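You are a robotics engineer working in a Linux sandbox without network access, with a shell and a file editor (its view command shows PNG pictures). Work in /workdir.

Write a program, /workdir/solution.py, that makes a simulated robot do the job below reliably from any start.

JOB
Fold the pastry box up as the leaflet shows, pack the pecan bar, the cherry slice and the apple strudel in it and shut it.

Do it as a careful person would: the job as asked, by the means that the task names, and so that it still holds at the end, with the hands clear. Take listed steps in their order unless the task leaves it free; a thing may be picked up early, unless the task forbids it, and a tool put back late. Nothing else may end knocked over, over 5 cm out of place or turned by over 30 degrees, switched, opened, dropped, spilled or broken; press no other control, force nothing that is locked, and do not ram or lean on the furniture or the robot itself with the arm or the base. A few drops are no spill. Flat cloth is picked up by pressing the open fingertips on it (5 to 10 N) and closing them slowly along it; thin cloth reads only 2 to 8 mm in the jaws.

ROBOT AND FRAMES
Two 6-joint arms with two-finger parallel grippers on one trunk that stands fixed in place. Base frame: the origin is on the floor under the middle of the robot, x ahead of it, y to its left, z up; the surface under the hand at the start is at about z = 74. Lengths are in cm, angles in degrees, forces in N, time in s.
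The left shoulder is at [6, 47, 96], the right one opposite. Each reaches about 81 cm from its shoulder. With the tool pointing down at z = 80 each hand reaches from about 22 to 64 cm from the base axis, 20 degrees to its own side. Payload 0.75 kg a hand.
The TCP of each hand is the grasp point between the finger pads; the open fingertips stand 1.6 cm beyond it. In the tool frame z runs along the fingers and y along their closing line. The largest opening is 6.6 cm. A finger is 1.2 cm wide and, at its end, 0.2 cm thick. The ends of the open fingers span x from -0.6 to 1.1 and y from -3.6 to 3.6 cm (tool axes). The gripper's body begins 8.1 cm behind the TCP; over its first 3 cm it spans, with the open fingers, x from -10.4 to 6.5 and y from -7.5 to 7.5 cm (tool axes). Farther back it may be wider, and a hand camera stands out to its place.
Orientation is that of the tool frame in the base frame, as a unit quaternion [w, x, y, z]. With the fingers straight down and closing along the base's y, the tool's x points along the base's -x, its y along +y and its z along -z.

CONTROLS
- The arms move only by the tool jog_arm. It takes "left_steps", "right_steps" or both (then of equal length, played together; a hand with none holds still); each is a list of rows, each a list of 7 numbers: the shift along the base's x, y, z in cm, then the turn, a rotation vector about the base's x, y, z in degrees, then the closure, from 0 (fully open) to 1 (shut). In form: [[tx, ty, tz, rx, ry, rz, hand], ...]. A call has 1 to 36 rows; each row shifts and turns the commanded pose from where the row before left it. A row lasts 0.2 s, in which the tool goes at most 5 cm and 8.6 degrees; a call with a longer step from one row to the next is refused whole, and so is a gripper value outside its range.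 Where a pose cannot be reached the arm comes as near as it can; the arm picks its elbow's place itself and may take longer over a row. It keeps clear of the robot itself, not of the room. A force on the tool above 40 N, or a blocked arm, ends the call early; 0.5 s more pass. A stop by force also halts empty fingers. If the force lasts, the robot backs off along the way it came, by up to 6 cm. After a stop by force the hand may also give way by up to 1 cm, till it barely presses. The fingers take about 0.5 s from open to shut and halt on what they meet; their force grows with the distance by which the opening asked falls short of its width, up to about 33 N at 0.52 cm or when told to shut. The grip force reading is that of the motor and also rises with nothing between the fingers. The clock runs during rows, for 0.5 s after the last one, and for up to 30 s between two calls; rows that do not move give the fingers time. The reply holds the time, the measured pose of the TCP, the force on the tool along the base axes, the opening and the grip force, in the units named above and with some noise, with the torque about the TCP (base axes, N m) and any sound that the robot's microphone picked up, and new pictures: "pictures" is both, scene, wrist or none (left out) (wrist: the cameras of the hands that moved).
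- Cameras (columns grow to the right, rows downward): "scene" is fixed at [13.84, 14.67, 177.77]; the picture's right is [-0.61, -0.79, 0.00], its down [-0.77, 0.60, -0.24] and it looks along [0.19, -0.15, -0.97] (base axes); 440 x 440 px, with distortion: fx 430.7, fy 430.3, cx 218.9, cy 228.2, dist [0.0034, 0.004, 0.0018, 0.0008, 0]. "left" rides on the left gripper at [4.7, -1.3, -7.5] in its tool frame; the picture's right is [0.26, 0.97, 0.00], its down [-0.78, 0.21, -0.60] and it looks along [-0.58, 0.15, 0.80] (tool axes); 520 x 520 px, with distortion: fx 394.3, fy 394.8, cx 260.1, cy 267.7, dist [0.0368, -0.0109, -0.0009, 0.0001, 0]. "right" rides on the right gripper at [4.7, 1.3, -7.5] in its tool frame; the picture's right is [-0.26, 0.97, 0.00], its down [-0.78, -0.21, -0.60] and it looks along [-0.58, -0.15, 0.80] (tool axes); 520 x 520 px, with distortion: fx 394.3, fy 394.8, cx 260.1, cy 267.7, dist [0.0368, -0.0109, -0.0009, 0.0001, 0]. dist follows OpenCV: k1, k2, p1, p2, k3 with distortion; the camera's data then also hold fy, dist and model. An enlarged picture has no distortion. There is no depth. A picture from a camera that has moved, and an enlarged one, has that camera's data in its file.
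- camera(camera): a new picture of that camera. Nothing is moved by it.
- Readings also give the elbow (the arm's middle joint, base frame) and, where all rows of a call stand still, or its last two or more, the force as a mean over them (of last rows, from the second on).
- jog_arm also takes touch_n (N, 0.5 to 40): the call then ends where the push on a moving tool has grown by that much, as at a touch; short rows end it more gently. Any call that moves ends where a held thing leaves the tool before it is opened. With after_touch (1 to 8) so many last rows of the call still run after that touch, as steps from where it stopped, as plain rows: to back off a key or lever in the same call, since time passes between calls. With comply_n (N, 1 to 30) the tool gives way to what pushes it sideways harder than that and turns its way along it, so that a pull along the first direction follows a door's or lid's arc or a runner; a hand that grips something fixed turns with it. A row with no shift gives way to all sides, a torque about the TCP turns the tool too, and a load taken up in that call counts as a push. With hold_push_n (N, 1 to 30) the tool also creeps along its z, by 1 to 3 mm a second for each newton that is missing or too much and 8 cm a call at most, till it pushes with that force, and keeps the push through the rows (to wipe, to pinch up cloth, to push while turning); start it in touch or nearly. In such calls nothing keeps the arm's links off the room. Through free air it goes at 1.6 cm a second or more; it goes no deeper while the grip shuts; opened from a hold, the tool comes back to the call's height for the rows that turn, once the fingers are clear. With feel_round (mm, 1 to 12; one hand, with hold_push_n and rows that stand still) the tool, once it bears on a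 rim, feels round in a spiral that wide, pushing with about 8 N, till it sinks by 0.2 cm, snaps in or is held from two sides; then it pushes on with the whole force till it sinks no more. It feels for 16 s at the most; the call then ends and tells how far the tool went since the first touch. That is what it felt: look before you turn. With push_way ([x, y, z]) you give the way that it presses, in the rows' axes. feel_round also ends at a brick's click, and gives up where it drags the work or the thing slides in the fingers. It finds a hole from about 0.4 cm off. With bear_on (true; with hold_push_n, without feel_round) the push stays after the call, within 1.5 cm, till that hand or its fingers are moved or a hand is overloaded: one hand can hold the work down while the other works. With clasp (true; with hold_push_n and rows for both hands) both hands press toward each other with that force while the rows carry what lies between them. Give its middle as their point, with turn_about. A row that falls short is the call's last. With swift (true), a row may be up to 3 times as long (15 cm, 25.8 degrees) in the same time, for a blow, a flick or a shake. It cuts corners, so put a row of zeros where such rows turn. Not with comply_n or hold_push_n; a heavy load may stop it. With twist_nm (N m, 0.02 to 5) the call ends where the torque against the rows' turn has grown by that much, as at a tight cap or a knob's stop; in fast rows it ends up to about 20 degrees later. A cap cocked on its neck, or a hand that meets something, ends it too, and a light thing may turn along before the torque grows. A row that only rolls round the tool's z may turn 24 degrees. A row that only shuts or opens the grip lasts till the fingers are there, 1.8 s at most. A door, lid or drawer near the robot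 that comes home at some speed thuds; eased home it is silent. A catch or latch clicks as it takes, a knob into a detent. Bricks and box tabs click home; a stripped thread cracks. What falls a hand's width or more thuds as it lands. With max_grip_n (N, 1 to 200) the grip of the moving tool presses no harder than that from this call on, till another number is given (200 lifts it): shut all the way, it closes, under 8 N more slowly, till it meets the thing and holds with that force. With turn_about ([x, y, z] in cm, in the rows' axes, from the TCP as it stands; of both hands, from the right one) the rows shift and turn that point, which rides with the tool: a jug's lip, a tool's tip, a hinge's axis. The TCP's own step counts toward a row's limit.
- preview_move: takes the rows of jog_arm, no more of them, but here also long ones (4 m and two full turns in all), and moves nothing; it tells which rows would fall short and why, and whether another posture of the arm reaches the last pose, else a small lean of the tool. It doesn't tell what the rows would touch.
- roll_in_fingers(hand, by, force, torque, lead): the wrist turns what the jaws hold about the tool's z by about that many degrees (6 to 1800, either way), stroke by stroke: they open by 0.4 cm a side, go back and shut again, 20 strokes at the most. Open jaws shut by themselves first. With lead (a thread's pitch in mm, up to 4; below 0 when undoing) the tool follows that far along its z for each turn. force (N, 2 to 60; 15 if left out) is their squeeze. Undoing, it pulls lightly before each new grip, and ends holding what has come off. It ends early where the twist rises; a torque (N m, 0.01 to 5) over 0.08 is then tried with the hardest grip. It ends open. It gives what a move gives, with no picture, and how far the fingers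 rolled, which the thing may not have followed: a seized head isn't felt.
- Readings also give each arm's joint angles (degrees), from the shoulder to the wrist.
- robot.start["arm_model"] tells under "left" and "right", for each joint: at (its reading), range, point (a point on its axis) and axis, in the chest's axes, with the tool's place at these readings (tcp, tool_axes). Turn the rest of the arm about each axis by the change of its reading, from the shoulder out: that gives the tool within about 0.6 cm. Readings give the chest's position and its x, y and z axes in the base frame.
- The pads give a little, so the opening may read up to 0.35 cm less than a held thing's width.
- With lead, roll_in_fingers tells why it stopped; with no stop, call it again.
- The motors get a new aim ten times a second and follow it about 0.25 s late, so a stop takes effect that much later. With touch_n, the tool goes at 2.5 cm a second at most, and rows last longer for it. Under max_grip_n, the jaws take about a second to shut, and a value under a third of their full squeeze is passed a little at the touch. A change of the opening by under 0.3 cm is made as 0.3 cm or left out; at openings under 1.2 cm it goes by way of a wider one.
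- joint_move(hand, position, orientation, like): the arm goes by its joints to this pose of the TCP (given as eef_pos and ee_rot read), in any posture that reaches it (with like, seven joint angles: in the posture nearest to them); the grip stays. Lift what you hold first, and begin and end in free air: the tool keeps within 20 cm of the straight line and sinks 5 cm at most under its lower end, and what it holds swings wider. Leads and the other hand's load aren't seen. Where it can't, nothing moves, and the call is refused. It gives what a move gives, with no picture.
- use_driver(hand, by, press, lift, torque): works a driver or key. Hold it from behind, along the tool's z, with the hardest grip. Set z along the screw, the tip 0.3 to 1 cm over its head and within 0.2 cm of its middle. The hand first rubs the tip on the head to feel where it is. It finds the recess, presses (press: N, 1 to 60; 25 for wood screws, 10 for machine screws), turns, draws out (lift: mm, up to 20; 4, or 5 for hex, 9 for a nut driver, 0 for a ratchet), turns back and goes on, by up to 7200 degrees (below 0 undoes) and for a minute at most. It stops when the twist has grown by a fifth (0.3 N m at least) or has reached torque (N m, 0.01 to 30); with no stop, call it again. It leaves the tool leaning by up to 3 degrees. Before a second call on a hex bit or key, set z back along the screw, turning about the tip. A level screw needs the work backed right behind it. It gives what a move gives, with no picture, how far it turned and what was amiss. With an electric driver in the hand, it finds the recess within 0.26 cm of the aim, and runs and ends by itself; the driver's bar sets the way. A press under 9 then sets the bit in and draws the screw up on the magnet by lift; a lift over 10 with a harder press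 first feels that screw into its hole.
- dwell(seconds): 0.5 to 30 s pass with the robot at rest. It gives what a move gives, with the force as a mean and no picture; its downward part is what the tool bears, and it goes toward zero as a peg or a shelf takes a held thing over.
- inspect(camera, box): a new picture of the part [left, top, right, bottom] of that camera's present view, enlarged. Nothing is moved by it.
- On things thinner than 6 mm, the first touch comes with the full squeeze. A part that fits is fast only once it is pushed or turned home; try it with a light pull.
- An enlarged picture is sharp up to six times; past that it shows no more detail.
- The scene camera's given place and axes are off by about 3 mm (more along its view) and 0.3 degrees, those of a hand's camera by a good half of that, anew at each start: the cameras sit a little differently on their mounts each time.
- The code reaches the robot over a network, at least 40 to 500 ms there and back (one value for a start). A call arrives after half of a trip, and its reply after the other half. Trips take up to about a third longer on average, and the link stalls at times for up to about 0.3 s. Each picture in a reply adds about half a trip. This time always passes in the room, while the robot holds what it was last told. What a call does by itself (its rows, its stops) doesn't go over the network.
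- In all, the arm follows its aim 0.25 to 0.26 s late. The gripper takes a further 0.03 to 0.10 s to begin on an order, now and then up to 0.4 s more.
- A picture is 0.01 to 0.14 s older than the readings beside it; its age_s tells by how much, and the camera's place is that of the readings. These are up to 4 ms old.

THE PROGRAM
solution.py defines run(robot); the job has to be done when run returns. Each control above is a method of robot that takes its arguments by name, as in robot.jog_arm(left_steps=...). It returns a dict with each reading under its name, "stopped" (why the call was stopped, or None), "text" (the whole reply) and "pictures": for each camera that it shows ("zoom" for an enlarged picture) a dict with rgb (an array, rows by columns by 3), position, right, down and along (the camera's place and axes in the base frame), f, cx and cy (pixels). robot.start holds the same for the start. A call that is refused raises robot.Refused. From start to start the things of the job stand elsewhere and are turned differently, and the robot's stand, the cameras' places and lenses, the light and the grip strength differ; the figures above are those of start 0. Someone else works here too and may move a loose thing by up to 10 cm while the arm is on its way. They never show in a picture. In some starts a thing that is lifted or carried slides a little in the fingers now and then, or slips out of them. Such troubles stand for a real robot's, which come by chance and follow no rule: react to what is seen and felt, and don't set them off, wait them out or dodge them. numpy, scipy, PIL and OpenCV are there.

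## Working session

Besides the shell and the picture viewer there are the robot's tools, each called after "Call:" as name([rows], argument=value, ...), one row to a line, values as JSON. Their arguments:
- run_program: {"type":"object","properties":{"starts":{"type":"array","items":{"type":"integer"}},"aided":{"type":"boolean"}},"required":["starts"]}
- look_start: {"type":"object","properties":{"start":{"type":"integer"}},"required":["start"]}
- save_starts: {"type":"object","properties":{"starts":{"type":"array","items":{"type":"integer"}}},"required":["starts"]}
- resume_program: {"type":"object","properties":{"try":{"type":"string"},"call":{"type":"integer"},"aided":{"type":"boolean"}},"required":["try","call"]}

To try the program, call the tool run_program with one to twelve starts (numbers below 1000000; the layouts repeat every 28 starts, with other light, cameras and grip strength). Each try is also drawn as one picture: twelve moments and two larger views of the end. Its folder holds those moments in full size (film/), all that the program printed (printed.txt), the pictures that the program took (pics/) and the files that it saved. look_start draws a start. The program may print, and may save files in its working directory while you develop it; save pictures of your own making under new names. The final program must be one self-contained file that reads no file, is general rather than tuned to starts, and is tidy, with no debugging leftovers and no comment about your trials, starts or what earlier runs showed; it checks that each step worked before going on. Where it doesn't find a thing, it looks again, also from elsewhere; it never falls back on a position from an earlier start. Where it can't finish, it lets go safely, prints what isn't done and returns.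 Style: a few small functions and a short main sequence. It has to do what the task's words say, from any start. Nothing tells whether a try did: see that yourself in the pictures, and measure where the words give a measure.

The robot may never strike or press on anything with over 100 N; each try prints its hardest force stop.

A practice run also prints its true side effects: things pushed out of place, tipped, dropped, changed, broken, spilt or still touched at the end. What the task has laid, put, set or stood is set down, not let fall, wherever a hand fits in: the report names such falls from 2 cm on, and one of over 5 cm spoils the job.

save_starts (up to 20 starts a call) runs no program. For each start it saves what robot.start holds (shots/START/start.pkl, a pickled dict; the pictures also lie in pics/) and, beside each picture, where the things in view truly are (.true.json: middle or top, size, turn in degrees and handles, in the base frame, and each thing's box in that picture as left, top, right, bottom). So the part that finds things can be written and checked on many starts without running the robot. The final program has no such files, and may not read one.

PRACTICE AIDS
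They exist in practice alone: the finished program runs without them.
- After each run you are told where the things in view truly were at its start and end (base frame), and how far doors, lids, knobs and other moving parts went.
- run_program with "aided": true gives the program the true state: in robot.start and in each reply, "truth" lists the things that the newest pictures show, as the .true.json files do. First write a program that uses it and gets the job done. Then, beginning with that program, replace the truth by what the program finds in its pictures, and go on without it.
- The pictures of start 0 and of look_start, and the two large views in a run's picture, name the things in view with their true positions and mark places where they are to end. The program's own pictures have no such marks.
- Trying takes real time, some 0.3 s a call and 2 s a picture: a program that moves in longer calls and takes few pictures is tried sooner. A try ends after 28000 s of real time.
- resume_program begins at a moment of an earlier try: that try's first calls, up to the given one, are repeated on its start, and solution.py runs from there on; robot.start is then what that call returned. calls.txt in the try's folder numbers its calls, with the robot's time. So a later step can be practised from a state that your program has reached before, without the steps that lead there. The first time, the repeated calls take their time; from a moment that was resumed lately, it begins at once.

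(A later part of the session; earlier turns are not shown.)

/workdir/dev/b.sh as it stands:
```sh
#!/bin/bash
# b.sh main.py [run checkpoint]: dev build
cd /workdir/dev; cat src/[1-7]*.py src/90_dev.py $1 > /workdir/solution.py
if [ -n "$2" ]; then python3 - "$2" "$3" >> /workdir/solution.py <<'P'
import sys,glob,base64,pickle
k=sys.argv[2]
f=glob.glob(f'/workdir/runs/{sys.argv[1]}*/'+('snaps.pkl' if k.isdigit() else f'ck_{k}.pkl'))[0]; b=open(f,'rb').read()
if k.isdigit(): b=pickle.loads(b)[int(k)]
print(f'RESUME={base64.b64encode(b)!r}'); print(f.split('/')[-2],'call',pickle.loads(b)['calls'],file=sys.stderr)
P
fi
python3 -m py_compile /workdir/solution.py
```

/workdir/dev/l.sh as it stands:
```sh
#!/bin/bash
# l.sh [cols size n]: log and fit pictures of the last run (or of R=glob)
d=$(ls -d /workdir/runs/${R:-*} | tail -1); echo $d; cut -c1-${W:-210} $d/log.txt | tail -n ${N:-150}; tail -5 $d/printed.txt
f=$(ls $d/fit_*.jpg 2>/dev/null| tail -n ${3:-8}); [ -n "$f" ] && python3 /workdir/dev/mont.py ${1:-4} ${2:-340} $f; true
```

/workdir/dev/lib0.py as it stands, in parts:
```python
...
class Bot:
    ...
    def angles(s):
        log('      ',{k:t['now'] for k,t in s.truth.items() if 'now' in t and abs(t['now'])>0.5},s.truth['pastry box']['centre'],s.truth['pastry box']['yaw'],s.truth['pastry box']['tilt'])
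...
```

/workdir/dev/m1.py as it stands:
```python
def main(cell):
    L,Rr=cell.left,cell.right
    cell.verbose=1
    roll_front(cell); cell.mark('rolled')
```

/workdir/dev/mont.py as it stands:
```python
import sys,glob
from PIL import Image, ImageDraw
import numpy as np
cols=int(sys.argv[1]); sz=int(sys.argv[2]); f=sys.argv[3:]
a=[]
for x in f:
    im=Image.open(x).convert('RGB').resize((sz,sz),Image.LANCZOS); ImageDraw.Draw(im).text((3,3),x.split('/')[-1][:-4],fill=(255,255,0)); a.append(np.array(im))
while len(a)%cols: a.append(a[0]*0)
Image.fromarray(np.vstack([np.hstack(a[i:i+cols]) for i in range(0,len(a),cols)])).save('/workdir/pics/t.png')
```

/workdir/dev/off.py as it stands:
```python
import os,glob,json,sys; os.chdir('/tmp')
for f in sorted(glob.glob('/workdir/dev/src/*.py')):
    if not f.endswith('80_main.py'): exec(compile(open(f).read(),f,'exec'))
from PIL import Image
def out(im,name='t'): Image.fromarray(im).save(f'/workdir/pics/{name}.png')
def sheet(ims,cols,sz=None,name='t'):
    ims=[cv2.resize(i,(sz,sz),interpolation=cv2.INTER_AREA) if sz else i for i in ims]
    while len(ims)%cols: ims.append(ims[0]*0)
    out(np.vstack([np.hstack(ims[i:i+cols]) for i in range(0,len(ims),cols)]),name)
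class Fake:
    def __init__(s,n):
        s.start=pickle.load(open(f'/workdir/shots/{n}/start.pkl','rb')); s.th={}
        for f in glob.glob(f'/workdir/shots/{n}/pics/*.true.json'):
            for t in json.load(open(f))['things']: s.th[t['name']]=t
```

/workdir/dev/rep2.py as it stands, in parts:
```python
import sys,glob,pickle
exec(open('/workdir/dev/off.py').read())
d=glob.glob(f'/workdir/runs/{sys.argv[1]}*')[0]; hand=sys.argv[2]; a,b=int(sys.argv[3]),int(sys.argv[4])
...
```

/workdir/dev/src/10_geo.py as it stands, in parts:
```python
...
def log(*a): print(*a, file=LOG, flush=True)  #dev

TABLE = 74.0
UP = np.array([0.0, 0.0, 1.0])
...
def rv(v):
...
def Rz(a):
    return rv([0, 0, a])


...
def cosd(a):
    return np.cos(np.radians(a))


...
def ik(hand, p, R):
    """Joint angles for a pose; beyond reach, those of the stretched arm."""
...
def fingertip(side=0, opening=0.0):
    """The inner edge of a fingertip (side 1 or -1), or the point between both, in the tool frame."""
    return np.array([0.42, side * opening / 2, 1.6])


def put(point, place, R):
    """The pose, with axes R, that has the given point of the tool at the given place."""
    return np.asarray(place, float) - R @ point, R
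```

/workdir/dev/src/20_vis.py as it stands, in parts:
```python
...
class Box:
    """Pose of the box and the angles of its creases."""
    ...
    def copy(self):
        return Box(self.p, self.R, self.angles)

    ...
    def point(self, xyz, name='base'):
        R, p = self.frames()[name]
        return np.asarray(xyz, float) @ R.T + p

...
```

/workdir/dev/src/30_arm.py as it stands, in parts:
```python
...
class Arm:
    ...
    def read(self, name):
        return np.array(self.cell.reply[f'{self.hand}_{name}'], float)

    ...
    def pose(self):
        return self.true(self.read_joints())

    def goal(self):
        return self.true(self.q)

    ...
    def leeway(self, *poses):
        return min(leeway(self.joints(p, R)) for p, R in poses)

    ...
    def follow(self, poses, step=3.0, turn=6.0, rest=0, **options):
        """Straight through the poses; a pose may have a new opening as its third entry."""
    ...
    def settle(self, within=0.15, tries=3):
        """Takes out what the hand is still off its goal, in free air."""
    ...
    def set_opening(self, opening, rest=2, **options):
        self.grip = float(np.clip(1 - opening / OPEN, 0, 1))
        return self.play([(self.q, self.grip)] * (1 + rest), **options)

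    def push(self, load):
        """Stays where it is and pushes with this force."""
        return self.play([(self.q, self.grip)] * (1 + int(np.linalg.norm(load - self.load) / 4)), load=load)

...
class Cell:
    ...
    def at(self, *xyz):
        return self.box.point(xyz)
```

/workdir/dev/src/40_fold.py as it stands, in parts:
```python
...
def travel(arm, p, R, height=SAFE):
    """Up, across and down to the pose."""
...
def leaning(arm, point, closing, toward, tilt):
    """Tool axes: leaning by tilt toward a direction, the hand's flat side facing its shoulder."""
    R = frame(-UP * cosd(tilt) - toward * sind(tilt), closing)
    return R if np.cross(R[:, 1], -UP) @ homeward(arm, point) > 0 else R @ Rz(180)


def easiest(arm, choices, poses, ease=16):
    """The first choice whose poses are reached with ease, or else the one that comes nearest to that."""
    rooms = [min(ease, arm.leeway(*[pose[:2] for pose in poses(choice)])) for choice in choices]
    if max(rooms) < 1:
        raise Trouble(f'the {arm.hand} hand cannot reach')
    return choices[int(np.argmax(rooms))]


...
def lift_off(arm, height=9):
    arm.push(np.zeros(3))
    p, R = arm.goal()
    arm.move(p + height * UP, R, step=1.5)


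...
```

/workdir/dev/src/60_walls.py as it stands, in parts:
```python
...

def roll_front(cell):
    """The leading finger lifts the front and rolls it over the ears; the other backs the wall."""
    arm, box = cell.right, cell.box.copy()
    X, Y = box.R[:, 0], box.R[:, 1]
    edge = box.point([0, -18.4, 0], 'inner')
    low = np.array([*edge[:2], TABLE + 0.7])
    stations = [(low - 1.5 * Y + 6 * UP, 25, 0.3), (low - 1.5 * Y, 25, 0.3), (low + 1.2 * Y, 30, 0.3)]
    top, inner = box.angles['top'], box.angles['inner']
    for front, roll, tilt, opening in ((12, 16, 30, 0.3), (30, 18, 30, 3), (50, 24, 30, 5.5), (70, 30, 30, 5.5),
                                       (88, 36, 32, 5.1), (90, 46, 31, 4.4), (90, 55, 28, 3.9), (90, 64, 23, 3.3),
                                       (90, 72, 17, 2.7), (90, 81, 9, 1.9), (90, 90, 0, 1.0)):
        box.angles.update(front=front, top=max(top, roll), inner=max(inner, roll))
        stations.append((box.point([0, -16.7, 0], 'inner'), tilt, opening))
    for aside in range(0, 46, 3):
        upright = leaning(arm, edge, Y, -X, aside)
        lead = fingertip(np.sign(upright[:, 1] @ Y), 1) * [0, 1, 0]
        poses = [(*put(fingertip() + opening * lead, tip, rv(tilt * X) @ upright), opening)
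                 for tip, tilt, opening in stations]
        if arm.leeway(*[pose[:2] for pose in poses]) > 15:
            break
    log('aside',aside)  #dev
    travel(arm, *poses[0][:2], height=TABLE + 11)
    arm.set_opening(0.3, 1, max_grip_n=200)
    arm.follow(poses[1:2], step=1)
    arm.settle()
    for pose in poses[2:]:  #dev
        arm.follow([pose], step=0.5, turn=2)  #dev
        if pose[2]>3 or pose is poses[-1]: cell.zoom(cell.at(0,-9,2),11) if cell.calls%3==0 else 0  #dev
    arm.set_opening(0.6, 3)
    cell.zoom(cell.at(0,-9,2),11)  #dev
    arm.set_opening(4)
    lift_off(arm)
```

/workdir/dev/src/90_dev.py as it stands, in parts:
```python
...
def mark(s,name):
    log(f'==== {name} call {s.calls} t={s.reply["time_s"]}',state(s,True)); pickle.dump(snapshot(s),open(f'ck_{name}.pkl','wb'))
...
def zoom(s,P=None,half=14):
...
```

Call:
resume_program(try="050_start15", call=323, aided=true)

```text
start 15: the program ran to its end; ended at 629 s after 4 calls; force stops 0; side effects: bake box is still touched; picture: runs/052_start15/film.png
truly, at the start (base frame, cm): pastry box middle [40.1, 19.1, 74.1], turned 15.0 degrees; pecan bar middle [47.5, -34.0, 75.6], turned 115.0 degrees; pastry box inside top [40.1, 19.3, 74.3], turned 15.0 degrees; cherry slice middle [44.4, -27.3, 75.5], turned 115.0 degrees; apple strudel middle [41.2, -20.6, 75.8], turned 113.0 degrees; pastry box front wall middle [42.9, 8.3, 74.1], turned to -0.0 degrees (shut 90.0, open 0.0); pastry box left side middle [29.8, 16.4, 74.1], turned to 0.0 degrees (shut 90.0, open 0.0); pastry box wall top middle [43.6, 5.8, 74.1], turned to -0.0 degrees (shut 90.0, open 0.0); pastry box left front ear middle [32.7, 5.4, 74.1], turned to -0.0 degrees (shut 90.0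, open 0.0); pastry box inner wall middle [44.2, 3.3, 74.1], turned to -0.0 degrees (shut 90.0, open 0.0); pastry box right side middle [50.4, 21.8, 74.1], turned to 0.0 degrees (shut 90.0, open 0.0); pastry box back wall middle [37.3, 29.9, 74.1], turned to -0.0 degrees (shut 90.0, open 0.0); pastry box right front ear middle [53.3, 10.7, 74.1], turned to -0.0 degrees (shut 90.0, open 0.0); pastry box left back ear middle [27.0, 27.2, 74.1], turned to 0.0 degrees (shut 90.0, open 0.0); pastry box right back ear middle [47.6, 32.5, 74.1], turned to 0.0 degrees (shut 90.0, open 0.0); pastry box lid middle [34.6, 40.2, 74.1], turned to 0.0 degrees (shut 90.0, open 0.0)
truly, at the end (base frame, cm): pastry box middle [37.3, 11.3, 74.1], turned 0.0 degrees; pecan bar middle [47.5, -34.0, 75.6], turned 115.0 degrees; pastry box inside top [37.3, 11.4, 74.3], turned 0.0 degrees; cherry slice middle [44.4, -27.3, 75.5], turned 115.0 degrees; apple strudel middle [41.2, -20.6, 75.8], turned 113.0 degrees; pastry box back wall middle [37.4, 22.4, 74.2], turned to 0.0 degrees (shut 90.0, open 0.0); pastry box left back ear middle [30.8, 19.7, 77.0], turned to 93.9 degrees (shut 90.0, open 0.0); pastry box right back ear middle [43.9, 19.6, 77.0], turned to 93.7 degrees (shut 90.0, open 0.0); pastry box inner wall middle [37.2, -4.8, 75.1], turned to 25.8 degrees (shut 90.0, open 0.0); pastry box wall top middle [37.2, -2.5, 74.2], turned to 0.3 degrees (shut 90.0, open 0.0); pastry box left side middle [28.3, 11.3, 76.3], turned to 73.3 degrees (shut 90.0, open 0.0); pastry box right side middle [46.3, 11.2, 76.3], turned to 75.5 degrees (shut 90.0, open 0.0); pastry box front wall middle [37.2, 0.1, 74.1], turned to -0.0 degrees (shut 90.0, open 0.0); pastry box right front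 ear middle [43.4, 2.9, 77.0], turned to 94.0 degrees (shut 90.0, open 0.0); pastry box lid middle [37.5, 33.1, 74.2], turned to -0.0 degrees (shut 90.0, open 0.0); pastry box left lid wing middle [27.8, 33.5, 74.2], turned to 0.0 degrees (shut 90.0, open 0.0)
truly, parts that move: pastry box front wall turns from 90 (shut) to 0 (open) degrees: -0 at the start, -0 to -0 on the way, -0 at the end; pastry box left side turns from 90 (shut) to 0 (open) degrees: 0 at the start, 0 to 73.3 on the way, 73.3 at the end; pastry box wall top turns from 90 (shut) to 0 (open) degrees: -0 at the start, -0 to 0.3 on the way, 0.3 at the end; pastry box left front ear turns from 90 (shut) to 0 (open) degrees: -0 at the start, -0 to 93.9 on the way, 93.9 at the end; pastry box inner wall turns from 90 (shut) to 0 (open) degrees: -0 at the start, -0 to 25.8 on the way, 25.8 at the end; pastry box right side turns from 90 (shut) to 0 (open) degrees: 0 at the start, 0 to 75.5 on the way, 75.5 at the end; pastry box back wall turns from 90 (shut) to 0 (open) degrees: -0 at the start, -0 to -0 on the way, 0 at the end; pastry box right front ear turns from 90 (shut) to 0 (open) degrees: -0 at the start, -0 to 94 on the way, 94 at the end
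```

```bash
cd /workdir/dev; ./l.sh 3 420 6
```

```text
/workdir/runs/052_start15
aside 45
324r -0.7,-18.7,11.4 e-0.9,1.3,1.7 F2,9,-4 w6.59/0  inner=25.8 left=73.3 LFE=93.9 LBE=93.9 right=75.5 RFE=94.0 RBE=93.7 @37.3,11.3,0 
325r -0.2,-19.7,9.4 e-0.2,-0.2,-0.3 F3,8,-5 w6.59/0   
326r -0.2,-19.8,6.3 e-0.2,-0.3,-0.3 F-0,-1,3 w6.59/0   
327r -0.2,-19.9,6.3 e-0.2,-0.3,-0.3 F-0,-2,2 w0.35/0   
Traceback (most recent call last):
  File "solution.py", line 1089, in run
    try: main(cell)
         ~~~~^^^^^^
  File "solution.py", line 1096, in main
    roll_front(cell); cell.mark('rolled')
    ~~~~~~~~~~^^^^^^
  File "solution.py", line 1017, in roll_front
    arm.follow(poses[1:2], step=1)
    ~~~~~~~~~~^^^^^^^^^^^^^^^^^^^^
  File "solution.py", line 514, in follow
    return self.play(path + path[-1:] * rest, **options)
           ~~~~~~~~~^^^^^^^^^^^^^^^^^^^^^^^^^^^^^^^^^^^^
  File "solution.py", line 519, in play
    raise Trouble(f'the {self.hand} hand cannot reach')
<run_path>.Trouble: the right hand cannot reach

==== end call 327 t 628.4 inner=25.8 left=73.3 LFE=93.9 LBE=93.9 right=75.5 RFE=94.0 RBE=93.7 @37.3,11.3,0
```

```bash
cd /workdir/dev; cat > t.py <<'P'
exec(open('/workdir/dev/off.py').read())
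box=Box([37.3,11.3,74],np.eye(3)); X,Y=np.eye(3)[:2]
top,inner=0,26
box.angles['inner']=26
edge = box.point([0, -18.4, 0], 'inner')
low = np.array([*edge[:2], TABLE + 0.7])
stations = [(low - 1.5 * Y + 6 * UP, 25, 0.3), (low - 1.5 * Y, 25, 0.3), (low + 1.2 * Y, 30, 0.3)]
for front, roll, tilt, opening in ((12, 16, 30, 0.3), (50, 24, 30, 5.5),  (88, 36, 32, 5.1), (90, 55, 28, 3.9),  (90, 72, 17, 2.7), (90, 90, 0, 1.0)):
    box.angles.update(front=front, top=max(top, roll), inner=max(inner, roll))
    stations.append((box.point([0, -16.7, 0], 'inner'), tilt, opening))
for flip in (0,180):
  for aside in (0,10,20,30):
    upright = leaning(type('A',(),{'hand':'right'}), edge, Y, -X, aside)@Rz(flip)
    lead = fingertip(np.sign(upright[:, 1] @ Y), 1) * [0, 1, 0]
    poses = [put(fingertip() + opening * lead, tip, rv(tilt * X) @ upright) for tip, tilt, opening in stations]
    print(flip,aside,[round(leeway(ik('right',*p))) for p in poses], ik('right',*poses[1]).round(), ik('right',*poses[-1]).round(), upright[:,0].round(1))
P
python3 t.py
```

```text
0 0 [33, 27, 25, 28, 31, 27, 23, 18, 6] [ 43.  37. 100.  37.  31.  12.] [57. 64. 37.  0. 78. 57.] [-1.  0.  0.]
0 10 [20, 12, 11, 14, 17, 19, 22, 22, 12] [ 47.  34. 107.  35.  16.  17.] [61. 58. 50. -9. 67. 64.] [-1.   0.  -0.2]
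0 20 [8, -1, -3, 0, 5, 8, 14, 24, 16] [ 51.  33. 112. -16.   3.  71.] [ 64.  54.  59. -21.  59.  74.] [-0.9  0.  -0.3]
0 30 [8, 0, 8, 4, 8, 10, 14, 24, 17] [  56.   34.  115. -116.   13.  175.] [ 67.  53.  65. -35.  54.  86.] [-0.9  0.  -0.5]
180 0 [16, 7, -1, 7, 14, 20, 24, 19, 8] [  44.   37.  102.   38.   30. -168.] [  58.   62.   41.    0.   77. -122.] [1. 0. 0.]
180 10 [19, 11, -4, 12, 16, 17, 21, 23, 13] [  48.   34.  108.   35.   15. -163.] [  61.   57.   53.  -10.   66. -115.] [1.  0.  0.2]
180 20 [7, -1, -2, 0, 4, 8, 13, 24, 16] [ 52.  33. 113. -32.   3. -92.] [  65.   54.   61.  -21.   58. -105.] [0.9 0.  0.3]
180 30 [9, 10, 11, 9, 9, 11, 15, 24, 17] [  57.   34.  116. -117.   14.   -3.] [ 68.  53.  67. -35.  54. -93.] [0.9 0.  0.5]
```

```bash
cd /workdir/dev; python3 - <<'P'
s=open('src/60_walls.py').read()
old=s[s.index("    for aside in range(0, 46, 3):"):s.index("    travel(arm, *poses[0][:2], height=TABLE + 11)\n    arm.set_opening(0.3")]
new='''
    def path(upright):
        lead = fingertip(np.sign(upright[:, 1] @ Y), 1) * [0, 1, 0]
        return [(*put(fingertip() + opening * lead, tip, rv(tilt * X) @ upright), opening)
                for tip, tilt, opening in stations]
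    poses = path(easiest(arm, [leaning(arm, edge, Y, -X, aside) for aside in range(0, 14, 2)], path, 11))
'''
s=s.replace(old,new)
s=s.replace("if pose[2]>3 or pose is poses[-1]: cell.zoom(cell.at(0,-9,2),11) if cell.calls%3==0 else 0","if pose[2]>3 or pose is poses[-1]: cell.zoom(cell.at(0,-9,2),11)")
open('src/60_walls.py','w').write(s)
P
./b.sh m1.py 050 'front ears'
```

```text
050_start15 call 323
```

Call:
resume_program(try="050_start15", call=323, aided=true)

```text
start 15: the program ran to its end; ended at 662 s after 30 calls; force stops 0; side effects: bake box is still touched; picture: runs/053_start15/film.png
truly, at the start (base frame, cm): pastry box middle [40.1, 19.1, 74.1], turned 15.0 degrees; pecan bar middle [47.5, -34.0, 75.6], turned 115.0 degrees; pastry box inside top [40.1, 19.3, 74.3], turned 15.0 degrees; cherry slice middle [44.4, -27.3, 75.5], turned 115.0 degrees; apple strudel middle [41.2, -20.6, 75.8], turned 113.0 degrees; pastry box front wall middle [42.9, 8.3, 74.1], turned to -0.0 degrees (shut 90.0, open 0.0); pastry box left side middle [29.8, 16.4, 74.1], turned to 0.0 degrees (shut 90.0, open 0.0); pastry box wall top middle [43.6, 5.8, 74.1], turned to -0.0 degrees (shut 90.0, open 0.0); pastry box left front ear middle [32.7, 5.4, 74.1], turned to -0.0 degrees (shut 90.0, open 0.0); pastry box inner wall middle [44.2, 3.3, 74.1], turned to -0.0 degrees (shut 90.0, open 0.0); pastry box right side middle [50.4, 21.8, 74.1], turned to 0.0 degrees (shut 90.0, open 0.0); pastry box back wall middle [37.3, 29.9, 74.1], turned to -0.0 degrees (shut 90.0, open 0.0); pastry box right front ear middle [53.3, 10.7, 74.1], turned to -0.0 degrees (shut 90.0, open 0.0); pastry box left back ear middle [27.0, 27.2, 74.1],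 turned to 0.0 degrees (shut 90.0, open 0.0); pastry box right back ear middle [47.6, 32.5, 74.1], turned to 0.0 degrees (shut 90.0, open 0.0); pastry box lid middle [34.6, 40.2, 74.1], turned to 0.0 degrees (shut 90.0, open 0.0)
truly, at the end (base frame, cm): pastry box middle [37.7, 11.6, 74.1], turned 1.0 degrees; pecan bar middle [47.5, -34.0, 75.6], turned 115.0 degrees; pastry box inside top [37.7, 11.8, 74.3], turned 1.0 degrees; cherry slice middle [44.4, -27.3, 75.5], turned 115.0 degrees; apple strudel middle [41.2, -20.6, 75.8], turned 113.0 degrees; pastry box back wall middle [37.5, 22.8, 74.1], turned to 0.0 degrees (shut 90.0, open 0.0); pastry box inner wall middle [37.9, 0.5, 80.4], turned to 53.4 degrees (shut 90.0, open 0.0); pastry box left back ear middle [31.0, 19.9, 77.0], turned to 93.8 degrees (shut 90.0, open 0.0); pastry box right back ear middle [44.0, 20.1, 76.9], turned to 93.6 degrees (shut 90.0, open 0.0); pastry box wall top middle [37.9, -0.2, 78.1], turned to 6.4 degrees (shut 90.0, open 0.0); pastry box front wall middle [37.9, 1.3, 76.0], turned to 53.2 degrees (shut 90.0, open 0.0); pastry box left front ear middle [31.6, 3.1, 77.1], turned to 93.7 degrees (shut 90.0, open 0.0); pastry box left side middle [28.7, 11.4, 76.3], turned to 75.2 degrees (shut 90.0, open 0.0); pastry box right side middle [46.6, 11.8, 76.4], turned to 76.4 degrees (shut 90.0, open 0.0); pastry box right front ear middle [44.0, 3.3, 77.0], turned to 93.9 degrees (shut 90.0, open 0.0); pastry box lid middle [37.3, 33.4, 74.2], turned to -0.0 degrees (shut 90.0, open 0.0)
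truly, parts that move: pastry box front wall turns from 90 (shut) to 0 (open) degrees: -0 at the start, -0 to 94.1 on the way, 53.2 at the end; pastry box left side turns from 90 (shut) to 0 (open) degrees: 0 at the start, 0 to 83.8 on the way, 75.2 at the end; pastry box wall top turns from 90 (shut) to 0 (open) degrees: -0 at the start, -0.4 to 18.4 on the way, 6.4 at the end; pastry box left front ear turns from 90 (shut) to 0 (open) degrees: -0 at the start, -0 to 106.3 on the way, 93.7 at the end; pastry box inner wall turns from 90 (shut) to 0 (open) degrees: -0 at the start, -0 to 93.6 on the way, 53.4 at the end; pastry box right side turns from 90 (shut) to 0 (open) degrees: 0 at the start, 0 to 83.9 on the way, 76.4 at the end; pastry box back wall turns from 90 (shut) to 0 (open) degrees: -0 at the start, -0 to -0 on the way, 0 at the end; pastry box right front ear turns from 90 (shut) to 0 (open) degrees: -0 at the start, -0 to 106.8 on the way, 93.9 at the end
```

```bash
cd /workdir/dev; ./l.sh 4 340 8
```

```text
/workdir/runs/053_start15
324r -0.1,-19.5,9.4 e-0.1,0.0,-0.2 F6,7,-4 w6.59/0  inner=25.8 left=73.3 LFE=93.9 LBE=93.9 right=75.5 RFE=94.0 RBE=93.7 @37.3,11.3,0 
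325r -0.0,-19.6,6.6 e-0.0,-0.1,-0.0 F1,1,3 w6.59/0   
326r -0.0,-19.6,6.4 e-0.0,-0.1,-0.2 F-0,-2,3 w0.35/0   
327r -0.0,-19.9,0.4 e-0.0,-0.3,-0.2 F-4,-5,5 w0.35/0   
328r 0.1,-19.4,0.7 e0.1,0.1,0.0 F-4,-5,3 w0.35/0   
329r 0.0,-19.5,0.6 e-0.0,0.0,-0.1 F4,4,-6 w0.35/0   
330r 0.7,-18.4,0.3 e0.7,-1.6,-0.3 F-15,-25,18 w0.16/0  inner=22.5 
331r 0.9,-16.2,3.3 e0.9,-0.7,-0.2 F1,-2,-5 w0.32/0  front=6.4 top=8.5 inner=49.4 
332r 0.8,-15.9,4.3 e0.7,-0.7,-0.3 F4,2,-6 w2.94/0  front=19.5 top=10.8 inner=50.7 
333r 0.7,-14.3,5.5 e0.7,-0.5,0.0 F-5,-8,3 w5.50/0  front=42.9 top=11.4 inner=52.7 
335r 0.6,-11.4,6.0 e0.6,-0.3,0.3 F-4,-8,4 w5.50/0  front=66.6 inner=53.0 
337r 0.6,-8.4,5.5 e0.6,0.0,0.6 F-3,-6,6 w5.22/0  front=90.9 top=10.4 inner=51.5 LFE=96.6 
339r 0.6,-7.6,5.1 e0.6,0.1,1.0 F-7,-13,11 w4.42/0  front=93.7 top=14.2 inner=56.5 left=74.7 LFE=102.9 RFE=104.5 
341r 0.6,-7.2,5.0 e0.6,0.3,1.6 F-8,-15,16 w3.90/0  front=94.1 top=16.7 inner=60.6 left=75.9 LFE=105.4 RFE=106.4 
343r 0.6,-7.1,5.0 e0.6,0.5,2.1 F-10,-18,20 w3.49/7  top=16.1 inner=66.2 left=76.8 LFE=106.2 right=76.8 RFE=106.7 
345r 0.6,-7.1,5.0 e0.6,0.7,2.5 F-8,-15,21 w3.20/16  front=93.3 top=9.0 inner=79.0 left=77.8 LFE=105.3 right=77.9 RFE=105.6 
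346r 0.6,-7.2,5.1 e0.6,0.9,2.9 F-8,-12,20 w2.82/31  front=93.0 top=4.6 inner=86.5 left=78.6 LFE=104.4 right=78.6 RFE=104.6 
347r 0.6,-7.1,5.2 e0.6,1.3,3.1 F-4,-8,20 w2.72/28  top=8.1 inner=85.8 left=79.8 LFE=105.0 right=79.8 RFE=105.2 
349r 0.7,-7.6,5.1 e0.6,0.9,3.0 F-6,-11,24 w1.82/30  front=92.0 inner=93.4 left=82.5 LFE=103.6 right=82.5 RFE=103.7 
351r 0.8,-7.8,4.9 e0.7,0.6,2.8 F-4,-7,23 w3.87/0  top=17.9 inner=84.6 left=83.5 LFE=106.3 right=83.5 RFE=106.3 
352r 0.8,-7.8,4.8 e0.7,0.6,2.8 F-4,-8,22 w3.87/0  top=18.4 inner=85.1 left=83.8 LFE=106.0 right=83.9 RFE=106.0 
353r -0.3,-8.6,10.4 e-0.3,-0.0,-0.6 F2,3,-5 w3.97/0  front=53.2 top=6.4 inner=53.4 left=75.2 LFE=93.7 right=76.4 RFE=93.9 
==== rolled call 353 t=661.6 front=53.2 top=6.4 inner=53.4 left=75.2 LFE=93.7 LBE=93.8 right=76.4 RFE=93.9 RBE=93.6 @37.7,11.6,1
==== end call 353 t 661.6 front=53.2 top=6.4 inner=53.4 left=75.2 LFE=93.7 LBE=93.8 right=76.4 RFE=93.9 RBE=93.6 @37.7,11.6,1
```

View /workdir/pics/t.png

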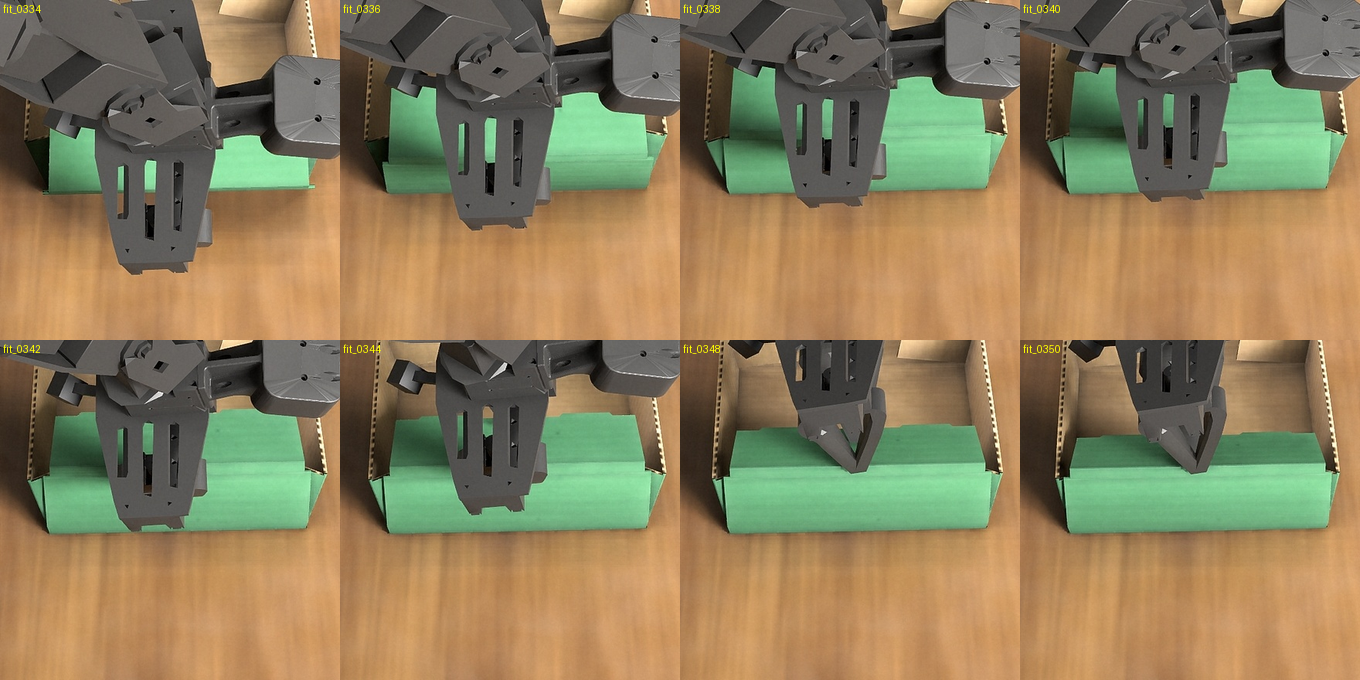

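```bash
cd /workdir/dev; python3 - <<'P'
s=open('src/60_walls.py').read()
old=s[s.index("def roll_front"):]
new='''def roll_front(cell):
    """The leading finger lifts the front and rolls it over the ears; the other backs the wall."""
    arm, box = cell.right, cell.box.copy()
    X, Y = box.R[:, 0], box.R[:, 1]
    edge = box.point([0, -18.4, 0], 'inner')
    low = np.array([*edge[:2], TABLE + 0.7])
    stations = [(low - 1.3 * Y + 6 * UP, 36, 0.3), (low - 1.3 * Y, 36, 0.3), (low - 0.1 * Y, 36, 0.3),
                (low + 1.3 * Y + 1.3 * UP, 36, 0.3)]
    for front, top, inner, tilt, behind in (
            (20, 11, 51, 32, -19), (45, 11, 53, 30, -17), (68, 11, 53, 30, -14), (90, 11, 53, 30, -10.4),
            (90, 15, 75, 30, -9.7), (90, 18, 90, 30, -9.4), (90, 22, 105, 27, -9.3), (90, 28, 118, 22, -9.2),
            (90, 38, 124, 13, -9.2), (90, 60, 114, 4, -9.2)):
        box.angles.update(front=front, top=top, inner=inner)
        tip = box.point([0, -17.4, 0], 'inner')
        stations.append((tip, tilt, np.clip(((tip - box.p) @ Y - behind) / cosd(tilt), 0.3, 6)))

    def path(upright):
        lead = fingertip(np.sign(upright[:, 1] @ Y), 1) * [0, 1, 0]
        return [(*put(fingertip() + opening * lead, tip, rv(tilt * X) @ upright), opening)
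                for tip, tilt, opening in stations]
    poses = path(easiest(arm, [leaning(arm, edge, Y, -X, aside) for aside in range(0, 14, 2)], path, 11))
    travel(arm, *poses[0][:2], height=TABLE + 11)
    arm.set_opening(0.3, 1, max_grip_n=200)
    arm.follow(poses[1:2], step=1)
    arm.settle()
    for pose in poses[2:8]:  #dev
        arm.follow([pose], step=0.5, turn=2)  #dev
    cell.mark('front up')  #dev
    for pose in poses[8:]:  #dev
        arm.follow([pose], step=0.3, turn=2, rest=2, load=-10 * UP)  #dev
        cell.zoom(cell.at(0,-9,2),11)  #dev
    arm.set_opening(0, 3)
    cell.zoom(cell.at(0,-9,2),11)  #dev
    arm.set_opening(4)
    lift_off(arm)
'''
s=s.replace(old,new)
open('src/60_walls.py','w').write(s)
P
./b.sh m1.py 050 'front ears'
```

```text
050_start15 call 323
```

Call:
resume_program(try="050_start15", call=323, aided=true)

```text
start 15: the program ran to its end; ended at 664 s after 28 calls; force stops 1, the hardest at 44 N; side effects: bake box is still touched; picture: runs/054_start15/film.png
truly, at the start (base frame, cm): pastry box middle [40.1, 19.1, 74.1], turned 15.0 degrees; pecan bar middle [47.5, -34.0, 75.6], turned 115.0 degrees; pastry box inside top [40.1, 19.3, 74.3], turned 15.0 degrees; cherry slice middle [44.4, -27.3, 75.5], turned 115.0 degrees; apple strudel middle [41.2, -20.6, 75.8], turned 113.0 degrees; pastry box front wall middle [42.9, 8.3, 74.1], turned to -0.0 degrees (shut 90.0, open 0.0); pastry box left side middle [29.8, 16.4, 74.1], turned to 0.0 degrees (shut 90.0, open 0.0); pastry box wall top middle [43.6, 5.8, 74.1], turned to -0.0 degrees (shut 90.0, open 0.0); pastry box left front ear middle [32.7, 5.4, 74.1], turned to -0.0 degrees (shut 90.0, open 0.0); pastry box inner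 wall middle [44.2, 3.3, 74.1], turned to -0.0 degrees (shut 90.0, open 0.0); pastry box right side middle [50.4, 21.8, 74.1], turned to 0.0 degrees (shut 90.0, open 0.0); pastry box back wall middle [37.3, 29.9, 74.1], turned to -0.0 degrees (shut 90.0, open 0.0); pastry box right front ear middle [53.3, 10.7, 74.1], turned to -0.0 degrees (shut 90.0, open 0.0); pastry box left back ear middle [27.0, 27.2, 74.1], turned to 0.0 degrees (shut 90.0, open 0.0); pastry box right back ear middle [47.6, 32.5, 74.1], turned to 0.0 degrees (shut 90.0, open 0.0); pastry box lid middle [34.6, 40.2, 74.1], turned to 0.0 degrees (shut 90.0, open 0.0)
truly, at the end (base frame, cm): pastry box middle [37.7, 12.2, 74.1], turned 0.0 degrees; pecan bar middle [47.5, -34.0, 75.6], turned 115.0 degrees; pastry box inside top [37.7, 12.4, 74.3], turned 0.0 degrees; cherry slice middle [44.4, -27.3, 75.5], turned 115.0 degrees; apple strudel middle [41.2, -20.6, 75.8], turned 113.0 degrees; pastry box inner wall middle [37.8, 1.2, 80.6], turned to 42.7 degrees (shut 90.0, open 0.0); pastry box back wall middle [37.7, 23.4, 74.1], turned to 0.0 degrees (shut 90.0, open 0.0); pastry box left back ear middle [31.2, 20.6, 77.0], turned to 93.8 degrees (shut 90.0, open 0.0); pastry box right back ear middle [44.2, 20.7, 76.9], turned to 93.5 degrees (shut 90.0, open 0.0); pastry box wall top middle [37.8, 0.6, 78.2], turned to 11.9 degrees (shut 90.0, open 0.0); pastry box front wall middle [37.8, 2.0, 76.0], turned to 55.0 degrees (shut 90.0, open 0.0); pastry box left side middle [28.8, 12.2, 76.3], turned to 75.2 degrees (shut 90.0, open 0.0); pastry box left front ear middle [31.6, 3.8, 77.1], turned to 93.9 degrees (shut 90.0, open 0.0); pastry box right front ear middle [44.0, 3.9, 77.0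], turned to 94.0 degrees (shut 90.0, open 0.0); pastry box right side middle [46.7, 12.3, 76.4], turned to 76.4 degrees (shut 90.0, open 0.0); pastry box lid middle [37.6, 34.0, 74.1], turned to -0.0 degrees (shut 90.0, open 0.0)
truly, parts that move: pastry box front wall turns from 90 (shut) to 0 (open) degrees: -0 at the start, -0 to 96.8 on the way, 55 at the end; pastry box left side turns from 90 (shut) to 0 (open) degrees: 0 at the start, 0 to 81.3 on the way, 75.2 at the end; pastry box wall top turns from 90 (shut) to 0 (open) degrees: -0 at the start, -0.1 to 27.4 on the way, 11.9 at the end; pastry box left front ear turns from 90 (shut) to 0 (open) degrees: -0 at the start, -0 to 125.5 on the way, 93.9 at the end; pastry box inner wall turns from 90 (shut) to 0 (open) degrees: -0 at the start, -0 to 75.3 on the way, 42.7 at the end; pastry box right side turns from 90 (shut) to 0 (open) degrees: 0 at the start, 0 to 81.4 on the way, 76.4 at the end; pastry box back wall turns from 90 (shut) to 0 (open) degrees: -0 at the start, -0 to -0 on the way, 0 at the end; pastry box right front ear turns from 90 (shut) to 0 (open) degrees: -0 at the start, -0 to 127 on the way, 94 at the end
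```

```bash
cd /workdir/dev; ./l.sh 4 340 8
```

```text
/workdir/runs/054_start15
324r 0.1,-19.3,9.6 e0.1,-0.0,-0.1 F7,6,-4 w6.59/0  inner=25.8 left=73.3 LFE=93.9 LBE=93.9 right=75.5 RFE=94.0 RBE=93.7 @37.3,11.3,0 
325r 0.1,-19.4,6.5 e0.1,-0.1,-0.1 F1,1,3 w6.59/0   
326r 0.1,-19.4,6.5 e0.1,-0.1,-0.1 F1,-1,4 w0.35/0   
327r 0.2,-19.4,0.6 e0.2,-0.1,-0.0 F-4,-4,4 w0.35/0   
328r 0.2,-19.3,0.6 e0.1,0.0,-0.0 F-5,-5,3 w0.35/0   
329r 0.2,-18.5,0.4 e0.2,-0.4,-0.2 F-7,-11,6 w0.32/0  inner=22.9 
330r 0.6,-17.4,1.8 e0.6,-0.7,-0.1 F-2,-6,-2 w0.32/0  top=4.3 inner=43.0 
331r 0.5,-17.2,3.4 e0.5,-0.5,-0.5 F1,-1,-7 w5.41/0  front=18.8 top=10.4 inner=49.6 
332r 0.5,-14.5,5.5 e0.5,-0.4,-0.1 F-6,-9,2 w5.95/0  front=47.5 top=10.0 inner=48.3 
333r 0.5,-11.7,6.2 e0.5,-0.5,0.1 F-4,-9,3 w5.95/0  front=72.8 top=8.2 inner=43.6 
334r 0.5,-8.5,5.7 e0.5,-0.4,0.1 F-6,-10,2 w5.34/0  front=95.4 top=8.8 inner=43.3 LFE=109.8 right=74.9 RFE=114.4 
==== front up call 334 t=636.3 front=95.4 top=8.8 inner=43.3 left=73.1 LFE=109.8 LBE=93.8 right=74.9 RFE=114.4 RBE=93.7 @37.4,11.4,0
335r 0.6,-7.7,4.7 e0.6,-0.2,0.4 F-5,-10,18 w5.06/0  front=96.8 top=18.0 inner=54.2 left=73.8 LFE=113.8 right=74.4 RFE=122.9 
337r 0.6,-7.4,4.5 e0.6,-0.0,1.2 F-9,-17,25 w4.64/0  top=23.0 inner=54.5 left=75.6 LFE=117.4 right=74.0 RFE=122.6 
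339r 0.6,-7.1,4.7 e0.6,0.5,2.1 F-1,-2,3 w3.81/1  front=95.7 top=27.4 inner=52.5 left=76.4 LFE=118.5 right=75.8 RFE=120.9 stopped in row 5 (right hand): the force on the tool passed its limit at 44 N (the readin
341r 0.8,-6.9,4.8 e0.7,1.0,2.7 F-7,-15,32 w3.36/18  front=96.1 top=25.0 inner=57.6 LFE=122.6 right=76.4 RFE=124.2 
343r 0.7,-6.8,5.0 e0.7,1.3,3.1 F-10,-17,30 w3.01/33  front=95.7 top=16.6 inner=69.1 left=77.3 LFE=122.2 right=77.1 RFE=123.7 
345r 0.7,-6.9,5.2 e0.7,1.5,3.5 F-8,-15,31 w2.66/33  top=15.8 inner=72.3 left=78.6 LFE=123.1 right=78.5 RFE=124.6 
347r 0.7,-7.1,5.2 e0.7,1.3,3.5 F-7,-12,35 w2.40/31  front=94.7 inner=75.2 left=80.1 LFE=123.6 right=80.2 RFE=125.1 
349r 0.9,-7.2,5.0 e0.8,1.2,3.3 F-4,-7,33 w3.97/0  top=26.3 inner=65.0 left=81.1 LFE=125.4 right=81.2 RFE=126.9 @37.8,12.2,0 
350r 0.9,-7.2,5.0 e0.8,1.2,3.3 F1,3,27 w3.94/0  top=26.8 
351r -0.0,-8.7,9.9 e-0.0,-0.2,-0.8 F2,2,-5 w4.00/0  front=55.0 top=11.9 inner=42.7 left=75.2 LFE=93.9 right=76.4 RFE=94.0 
==== rolled call 351 t=663.8 front=55.0 top=11.9 inner=42.7 left=75.2 LFE=93.9 LBE=93.8 right=76.4 RFE=94.0 RBE=93.5 @37.7,12.2,0
==== end call 351 t 663.8 front=55.0 top=11.9 inner=42.7 left=75.2 LFE=93.9 LBE=93.8 right=76.4 RFE=94.0 RBE=93.5 @37.7,12.2,0
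```

```bash
cd /workdir/dev; python3 - <<'P'
s=open('src/60_walls.py').read()
old=s[s.index("            (20, 11, 51, 32, -19)"):s.index("        stations.append((tip, tilt, np.clip")]
new='''            (20, 11, 50, 32, -19), (45, 10, 48, 30, -17), (66, 9, 46, 30, -14), (76, 12, 60, 30, -11),
            (78, 15, 76, 30, -10.2), (80, 18, 88, 30, -9.8), (82, 20, 96, 29, -9.6), (83, 22, 103, 27, -9.5), (84, 25, 110, 25, -9.4), (86, 28, 116, 22, -9.3),
            (88, 38, 124, 13, -9.2), (90, 60, 114, 4, -9.2)):
        box.angles.update(front=front, top=top, inner=inner)
        tip = box.point([0, -17.6, 0], 'inner')
'''
s=s.replace(old,new)
old=s[s.index("    for pose in poses[2:8]:  #dev"):s.index("    arm.set_opening(0, 3)\n    cell.zoom")]
new='''    for pose in poses[2:8]:  #dev
        arm.follow([pose], step=0.5, turn=2, load=3 * Y if pose is not poses[2] else 0 * Y)  #dev
    cell.mark('front up')  #dev
    for pose in poses[8:]:  #dev
        arm.follow([pose], step=0.3, turn=2, rest=2, load=-5 * UP)  #dev
        for _ in range(6):  #dev
            if arm.read('contact_force')[2] > 22: arm.set_opening(pose[2], 5)  #dev
        cell.zoom(cell.at(0,-9,2),11)  #dev
'''
s=s.replace(old,new)
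open('src/60_walls.py','w').write(s)
P
./b.sh m1.py 050 'front ears'
```

```text
050_start15 call 323
```

Call:
resume_program(try="050_start15", call=323, aided=true)

```text
start 15: the program ran to its end; ended at 678 s after 40 calls; force stops 0; side effects: bake box is still touched; picture: runs/055_start15/film.png
truly, at the start (base frame, cm): pastry box middle [40.1, 19.1, 74.1], turned 15.0 degrees; pecan bar middle [47.5, -34.0, 75.6], turned 115.0 degrees; pastry box inside top [40.1, 19.3, 74.3], turned 15.0 degrees; cherry slice middle [44.4, -27.3, 75.5], turned 115.0 degrees; apple strudel middle [41.2, -20.6, 75.8], turned 113.0 degrees; pastry box front wall middle [42.9, 8.3, 74.1], turned to -0.0 degrees (shut 90.0, open 0.0); pastry box left side middle [29.8, 16.4, 74.1], turned to 0.0 degrees (shut 90.0, open 0.0); pastry box wall top middle [43.6, 5.8, 74.1], turned to -0.0 degrees (shut 90.0, open 0.0); pastry box left front ear middle [32.7, 5.4, 74.1], turned to -0.0 degrees (shut 90.0, open 0.0); pastry box inner wall middle [44.2, 3.3, 74.1], turned to -0.0 degrees (shut 90.0, open 0.0); pastry box right side middle [50.4, 21.8, 74.1], turned to 0.0 degrees (shut 90.0, open 0.0); pastry box back wall middle [37.3, 29.9, 74.1], turned to -0.0 degrees (shut 90.0, open 0.0); pastry box right front ear middle [53.3, 10.7, 74.1], turned to -0.0 degrees (shut 90.0, open 0.0); pastry box left back ear middle [27.0, 27.2, 74.1], turned to 0.0 degrees (shut 90.0, open 0.0); pastry box right back ear middle [47.6, 32.5, 74.1], turned to 0.0 degrees (shut 90.0, open 0.0); pastry box lid middle [34.6, 40.2, 74.1], turned to 0.0 degrees (shut 90.0, open 0.0)
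truly, at the end (base frame, cm): pastry box middle [37.5, 11.4, 74.1], turned 0.0 degrees; pecan bar middle [47.5, -34.0, 75.6], turned 115.0 degrees; pastry box inside top [37.5, 11.6, 74.3], turned 0.0 degrees; cherry slice middle [44.4, -27.3, 75.5], turned 115.0 degrees; apple strudel middle [41.2, -20.6, 75.8], turned 113.0 degrees; pastry box back wall middle [37.5, 22.6, 74.1], turned to 0.0 degrees (shut 90.0, open 0.0); pastry box inner wall middle [37.5, 1.6, 79.5], turned to 72.6 degrees (shut 90.0, open 0.0); pastry box left back ear middle [31.0, 19.8, 77.0], turned to 93.8 degrees (shut 90.0, open 0.0); pastry box right back ear middle [43.9, 19.9, 76.9], turned to 93.7 degrees (shut 90.0, open 0.0); pastry box wall top middle [37.5, -0.3, 78.1], turned to 23.9 degrees (shut 90.0, open 0.0); pastry box front wall middle [37.5, 1.2, 76.0], turned to 52.9 degrees (shut 90.0, open 0.0); pastry box left front ear middle [31.3, 2.6, 77.1], turned to 85.6 degrees (shut 90.0, open 0.0); pastry box left side middle [28.5, 11.4, 76.3], turned to 75.2 degrees (shut 90.0, open 0.0); pastry box right front ear middle [43.7, 2.7, 77.0], turned to 85.9 degrees (shut 90.0, open 0.0); pastry box right side middle [46.4, 11.5, 76.4], turned to 76.4 degrees (shut 90.0, open 0.0); pastry box lid middle [37.4, 33.3, 74.2], turned to -0.0 degrees (shut 90.0, open 0.0)
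truly, parts that move: pastry box front wall turns from 90 (shut) to 0 (open) degrees: -0 at the start, -0 to 92.6 on the way, 52.9 at the end; pastry box left side turns from 90 (shut) to 0 (open) degrees: 0 at the start, 0 to 87.3 on the way, 75.2 at the end; pastry box wall top turns from 90 (shut) to 0 (open) degrees: -0 at the start, -0 to 52.2 on the way, 23.9 at the end; pastry box left front ear turns from 90 (shut) to 0 (open) degrees: -0 at the start, -0 to 105.3 on the way, 85.6 at the end; pastry box inner wall turns from 90 (shut) to 0 (open) degrees: -0 at the start, -0 to 125.1 on the way, 72.6 at the end; pastry box right side turns from 90 (shut) to 0 (open) degrees: 0 at the start, 0 to 87.3 on the way, 76.4 at the end; pastry box back wall turns from 90 (shut) to 0 (open) degrees: -0 at the start, -0 to -0 on the way, 0 at the end; pastry box right front ear turns from 90 (shut) to 0 (open) degrees: -0 at the start, -0 to 100.5 on the way, 85.9 at the end
```

```bash
cd /workdir/dev; ./l.sh 4 340 8
```

```text
/workdir/runs/055_start15
324r 0.0,-19.3,9.6 e0.0,-0.0,-0.1 F7,6,-4 w6.59/0  inner=25.8 left=73.3 LFE=93.9 LBE=93.9 right=75.5 RFE=94.0 RBE=93.7 @37.3,11.3,0 
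325r 0.1,-19.3,6.5 e0.1,-0.1,-0.1 F1,1,3 w6.59/0   
326r 0.1,-19.4,6.5 e0.1,-0.1,-0.1 F1,0,3 w0.35/0   
327r 0.2,-19.3,0.6 e0.2,0.0,-0.0 F-4,-4,4 w0.35/0   
328r -0.0,-19.3,0.5 e-0.0,-0.0,-0.1 F5,5,-7 w0.35/0   
329r -0.1,-19.4,0.5 e-0.1,-0.1,-0.1 F6,6,-7 w0.35/0   
330r 0.0,-19.3,0.7 e0.0,0.0,0.1 F0,1,-5 w0.35/0   
331r 0.2,-18.5,0.6 e0.2,-0.4,0.0 F-6,-10,7 w0.32/0  inner=23.4 
332r 0.7,-16.9,2.4 e0.6,-0.2,0.5 F-1,-5,-1 w0.32/0  top=6.7 inner=48.3 
333r 0.5,-17.0,3.9 e0.5,-0.3,-0.1 F1,-1,-7 w5.41/0  front=22.7 top=9.8 inner=47.5 
334r 0.3,-14.6,6.0 e0.3,-0.2,0.1 F-1,-5,-2 w5.95/0  front=48.0 top=9.1 inner=45.9 
335r 0.1,-11.5,7.0 e0.1,0.1,0.3 F-2,-6,4 w5.63/0  front=69.4 top=8.0 inner=43.2 
336r 0.1,-8.9,6.8 e0.1,0.2,0.7 F-5,-9,3 w4.48/0  front=85.2 inner=44.6 
==== front up call 336 t=638.6 front=85.2 top=8.2 inner=44.6 left=73.3 LFE=93.9 LBE=93.9 right=75.5 RFE=94.0 RBE=93.7 @37.4,11.3,0
337r 0.1,-8.0,5.4 e0.1,0.3,0.4 F1,-0,6 w4.51/1  front=84.9 top=12.5 inner=66.2 
339r 0.1,-7.4,5.0 e0.1,0.5,1.0 F-2,-3,10 w4.32/3  front=89.7 top=11.7 inner=69.2 left=74.7 LFE=101.0 right=75.9 RFE=96.8 
341r 0.1,-7.2,4.7 e0.1,0.6,1.3 F-6,-10,14 w4.19/6  front=92.6 top=8.7 inner=75.2 left=76.2 LFE=105.0 right=76.9 RFE=100.4 
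343r 0.1,-7.2,4.5 e0.1,0.6,1.6 F-8,-13,19 w4.06/9  inner=79.9 left=77.7 LFE=105.3 right=77.8 
345r 0.1,-7.2,4.5 e0.1,0.6,2.0 F-10,-14,22 w3.90/16  top=7.5 inner=84.3 left=78.8 right=78.5 
347r 0.1,-7.2,4.4 e0.1,0.7,2.2 F-12,-19,25 w3.71/27  front=92.0 top=3.7 inner=91.7 left=80.0 LFE=104.2 right=79.4 RFE=99.4 
348r 0.2,-7.3,4.4 e0.2,0.6,2.2 F-9,-14,25 w3.52/17  top=3.0 inner=94.7 left=81.0 LFE=103.7 right=80.2 RFE=98.9 
349r 0.2,-7.3,4.3 e0.2,0.5,2.2 F-9,-14,26 w3.39/14  top=3.8 inner=95.2 left=81.6 right=80.6 
350r 0.2,-7.3,4.3 e0.2,0.5,2.1 F-7,-12,24 w3.36/12  top=4.2 inner=96.3 left=82.1 right=80.9 RFE=98.5 
351r 0.2,-7.4,4.2 e0.2,0.5,2.0 F-9,-14,25 w3.26/17  top=3.7 inner=99.2 left=82.9 LFE=102.7 right=81.5 RFE=97.7 
352r 0.3,-7.5,4.2 e0.2,0.4,2.0 F-9,-14,26 w3.17/14  inner=100.8 left=83.4 LFE=102.2 right=81.8 RFE=97.1 
353r 0.3,-7.5,4.1 e0.3,0.4,2.0 F-8,-13,24 w3.14/11  inner=102.5 left=83.9 LFE=101.7 right=82.1 RFE=96.6 
355r 0.4,-8.0,3.0 e0.4,0.3,1.2 F-5,-8,15 w2.02/7  front=90.5 top=20.8 inner=124.6 left=85.8 LFE=90.1 right=85.8 RFE=90.1 
357r 0.5,-8.2,2.6 e0.4,0.3,1.1 F-4,-9,13 w1.50/7  top=37.5 inner=123.7 left=86.8 right=86.8 
359r 0.4,-8.4,2.5 e0.4,0.1,1.0 F1,2,14 w0.96/25  top=50.8 left=87.3 right=87.3 
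361r 0.1,-8.5,1.5 e0.1,0.0,0.1 F-3,-5,4 w4.06/1  front=89.2 top=39.2 inner=114.3 left=86.6 LFE=89.5 right=86.6 RFE=89.5 
362r 0.1,-8.4,1.5 e0.1,0.1,0.1 F1,1,1 w4.03/0  inner=113.6 
363r -0.2,-8.4,10.2 e-0.2,0.1,-0.3 F1,3,-5 w4.03/0  front=52.9 top=23.9 inner=72.6 left=75.2 LFE=85.6 right=76.4 RFE=85.9 
==== rolled call 363 t=677.5 front=52.9 top=23.9 inner=72.6 left=75.2 LFE=85.6 LBE=93.8 right=76.4 RFE=85.9 RBE=93.7 @37.5,11.4,0
==== end call 363 t 677.5 front=52.9 top=23.9 inner=72.6 left=75.2 LFE=85.6 LBE=93.8 right=76.4 RFE=85.9 RBE=93.7 @37.5,11.4,0
```

```bash
cd /workdir/dev; cat > m1.py <<'P'
def main(cell):
    L,Rr=cell.left,cell.right
    cell.verbose=1
    a=Rr
    for i in range(2): a.set_opening(0,5)
    log('down')
    for f in (15,22,28):
        a.push(-f*UP); a.set_opening(0,5)
    log('loosen and sink')
    p,R=a.goal()
    a.set_opening(1.3,2); a.push(-3*UP)
    a.set_opening(0,6)
    for f in (15,25,32):
        a.push(-f*UP); a.set_opening(0,5)
    cell.zoom(cell.at(0,-9,2),11)
    a.push(0*UP); a.set_opening(4); lift_off(a)
P
./b.sh m1.py 055 359
```

```text
055_start15 call 359
```

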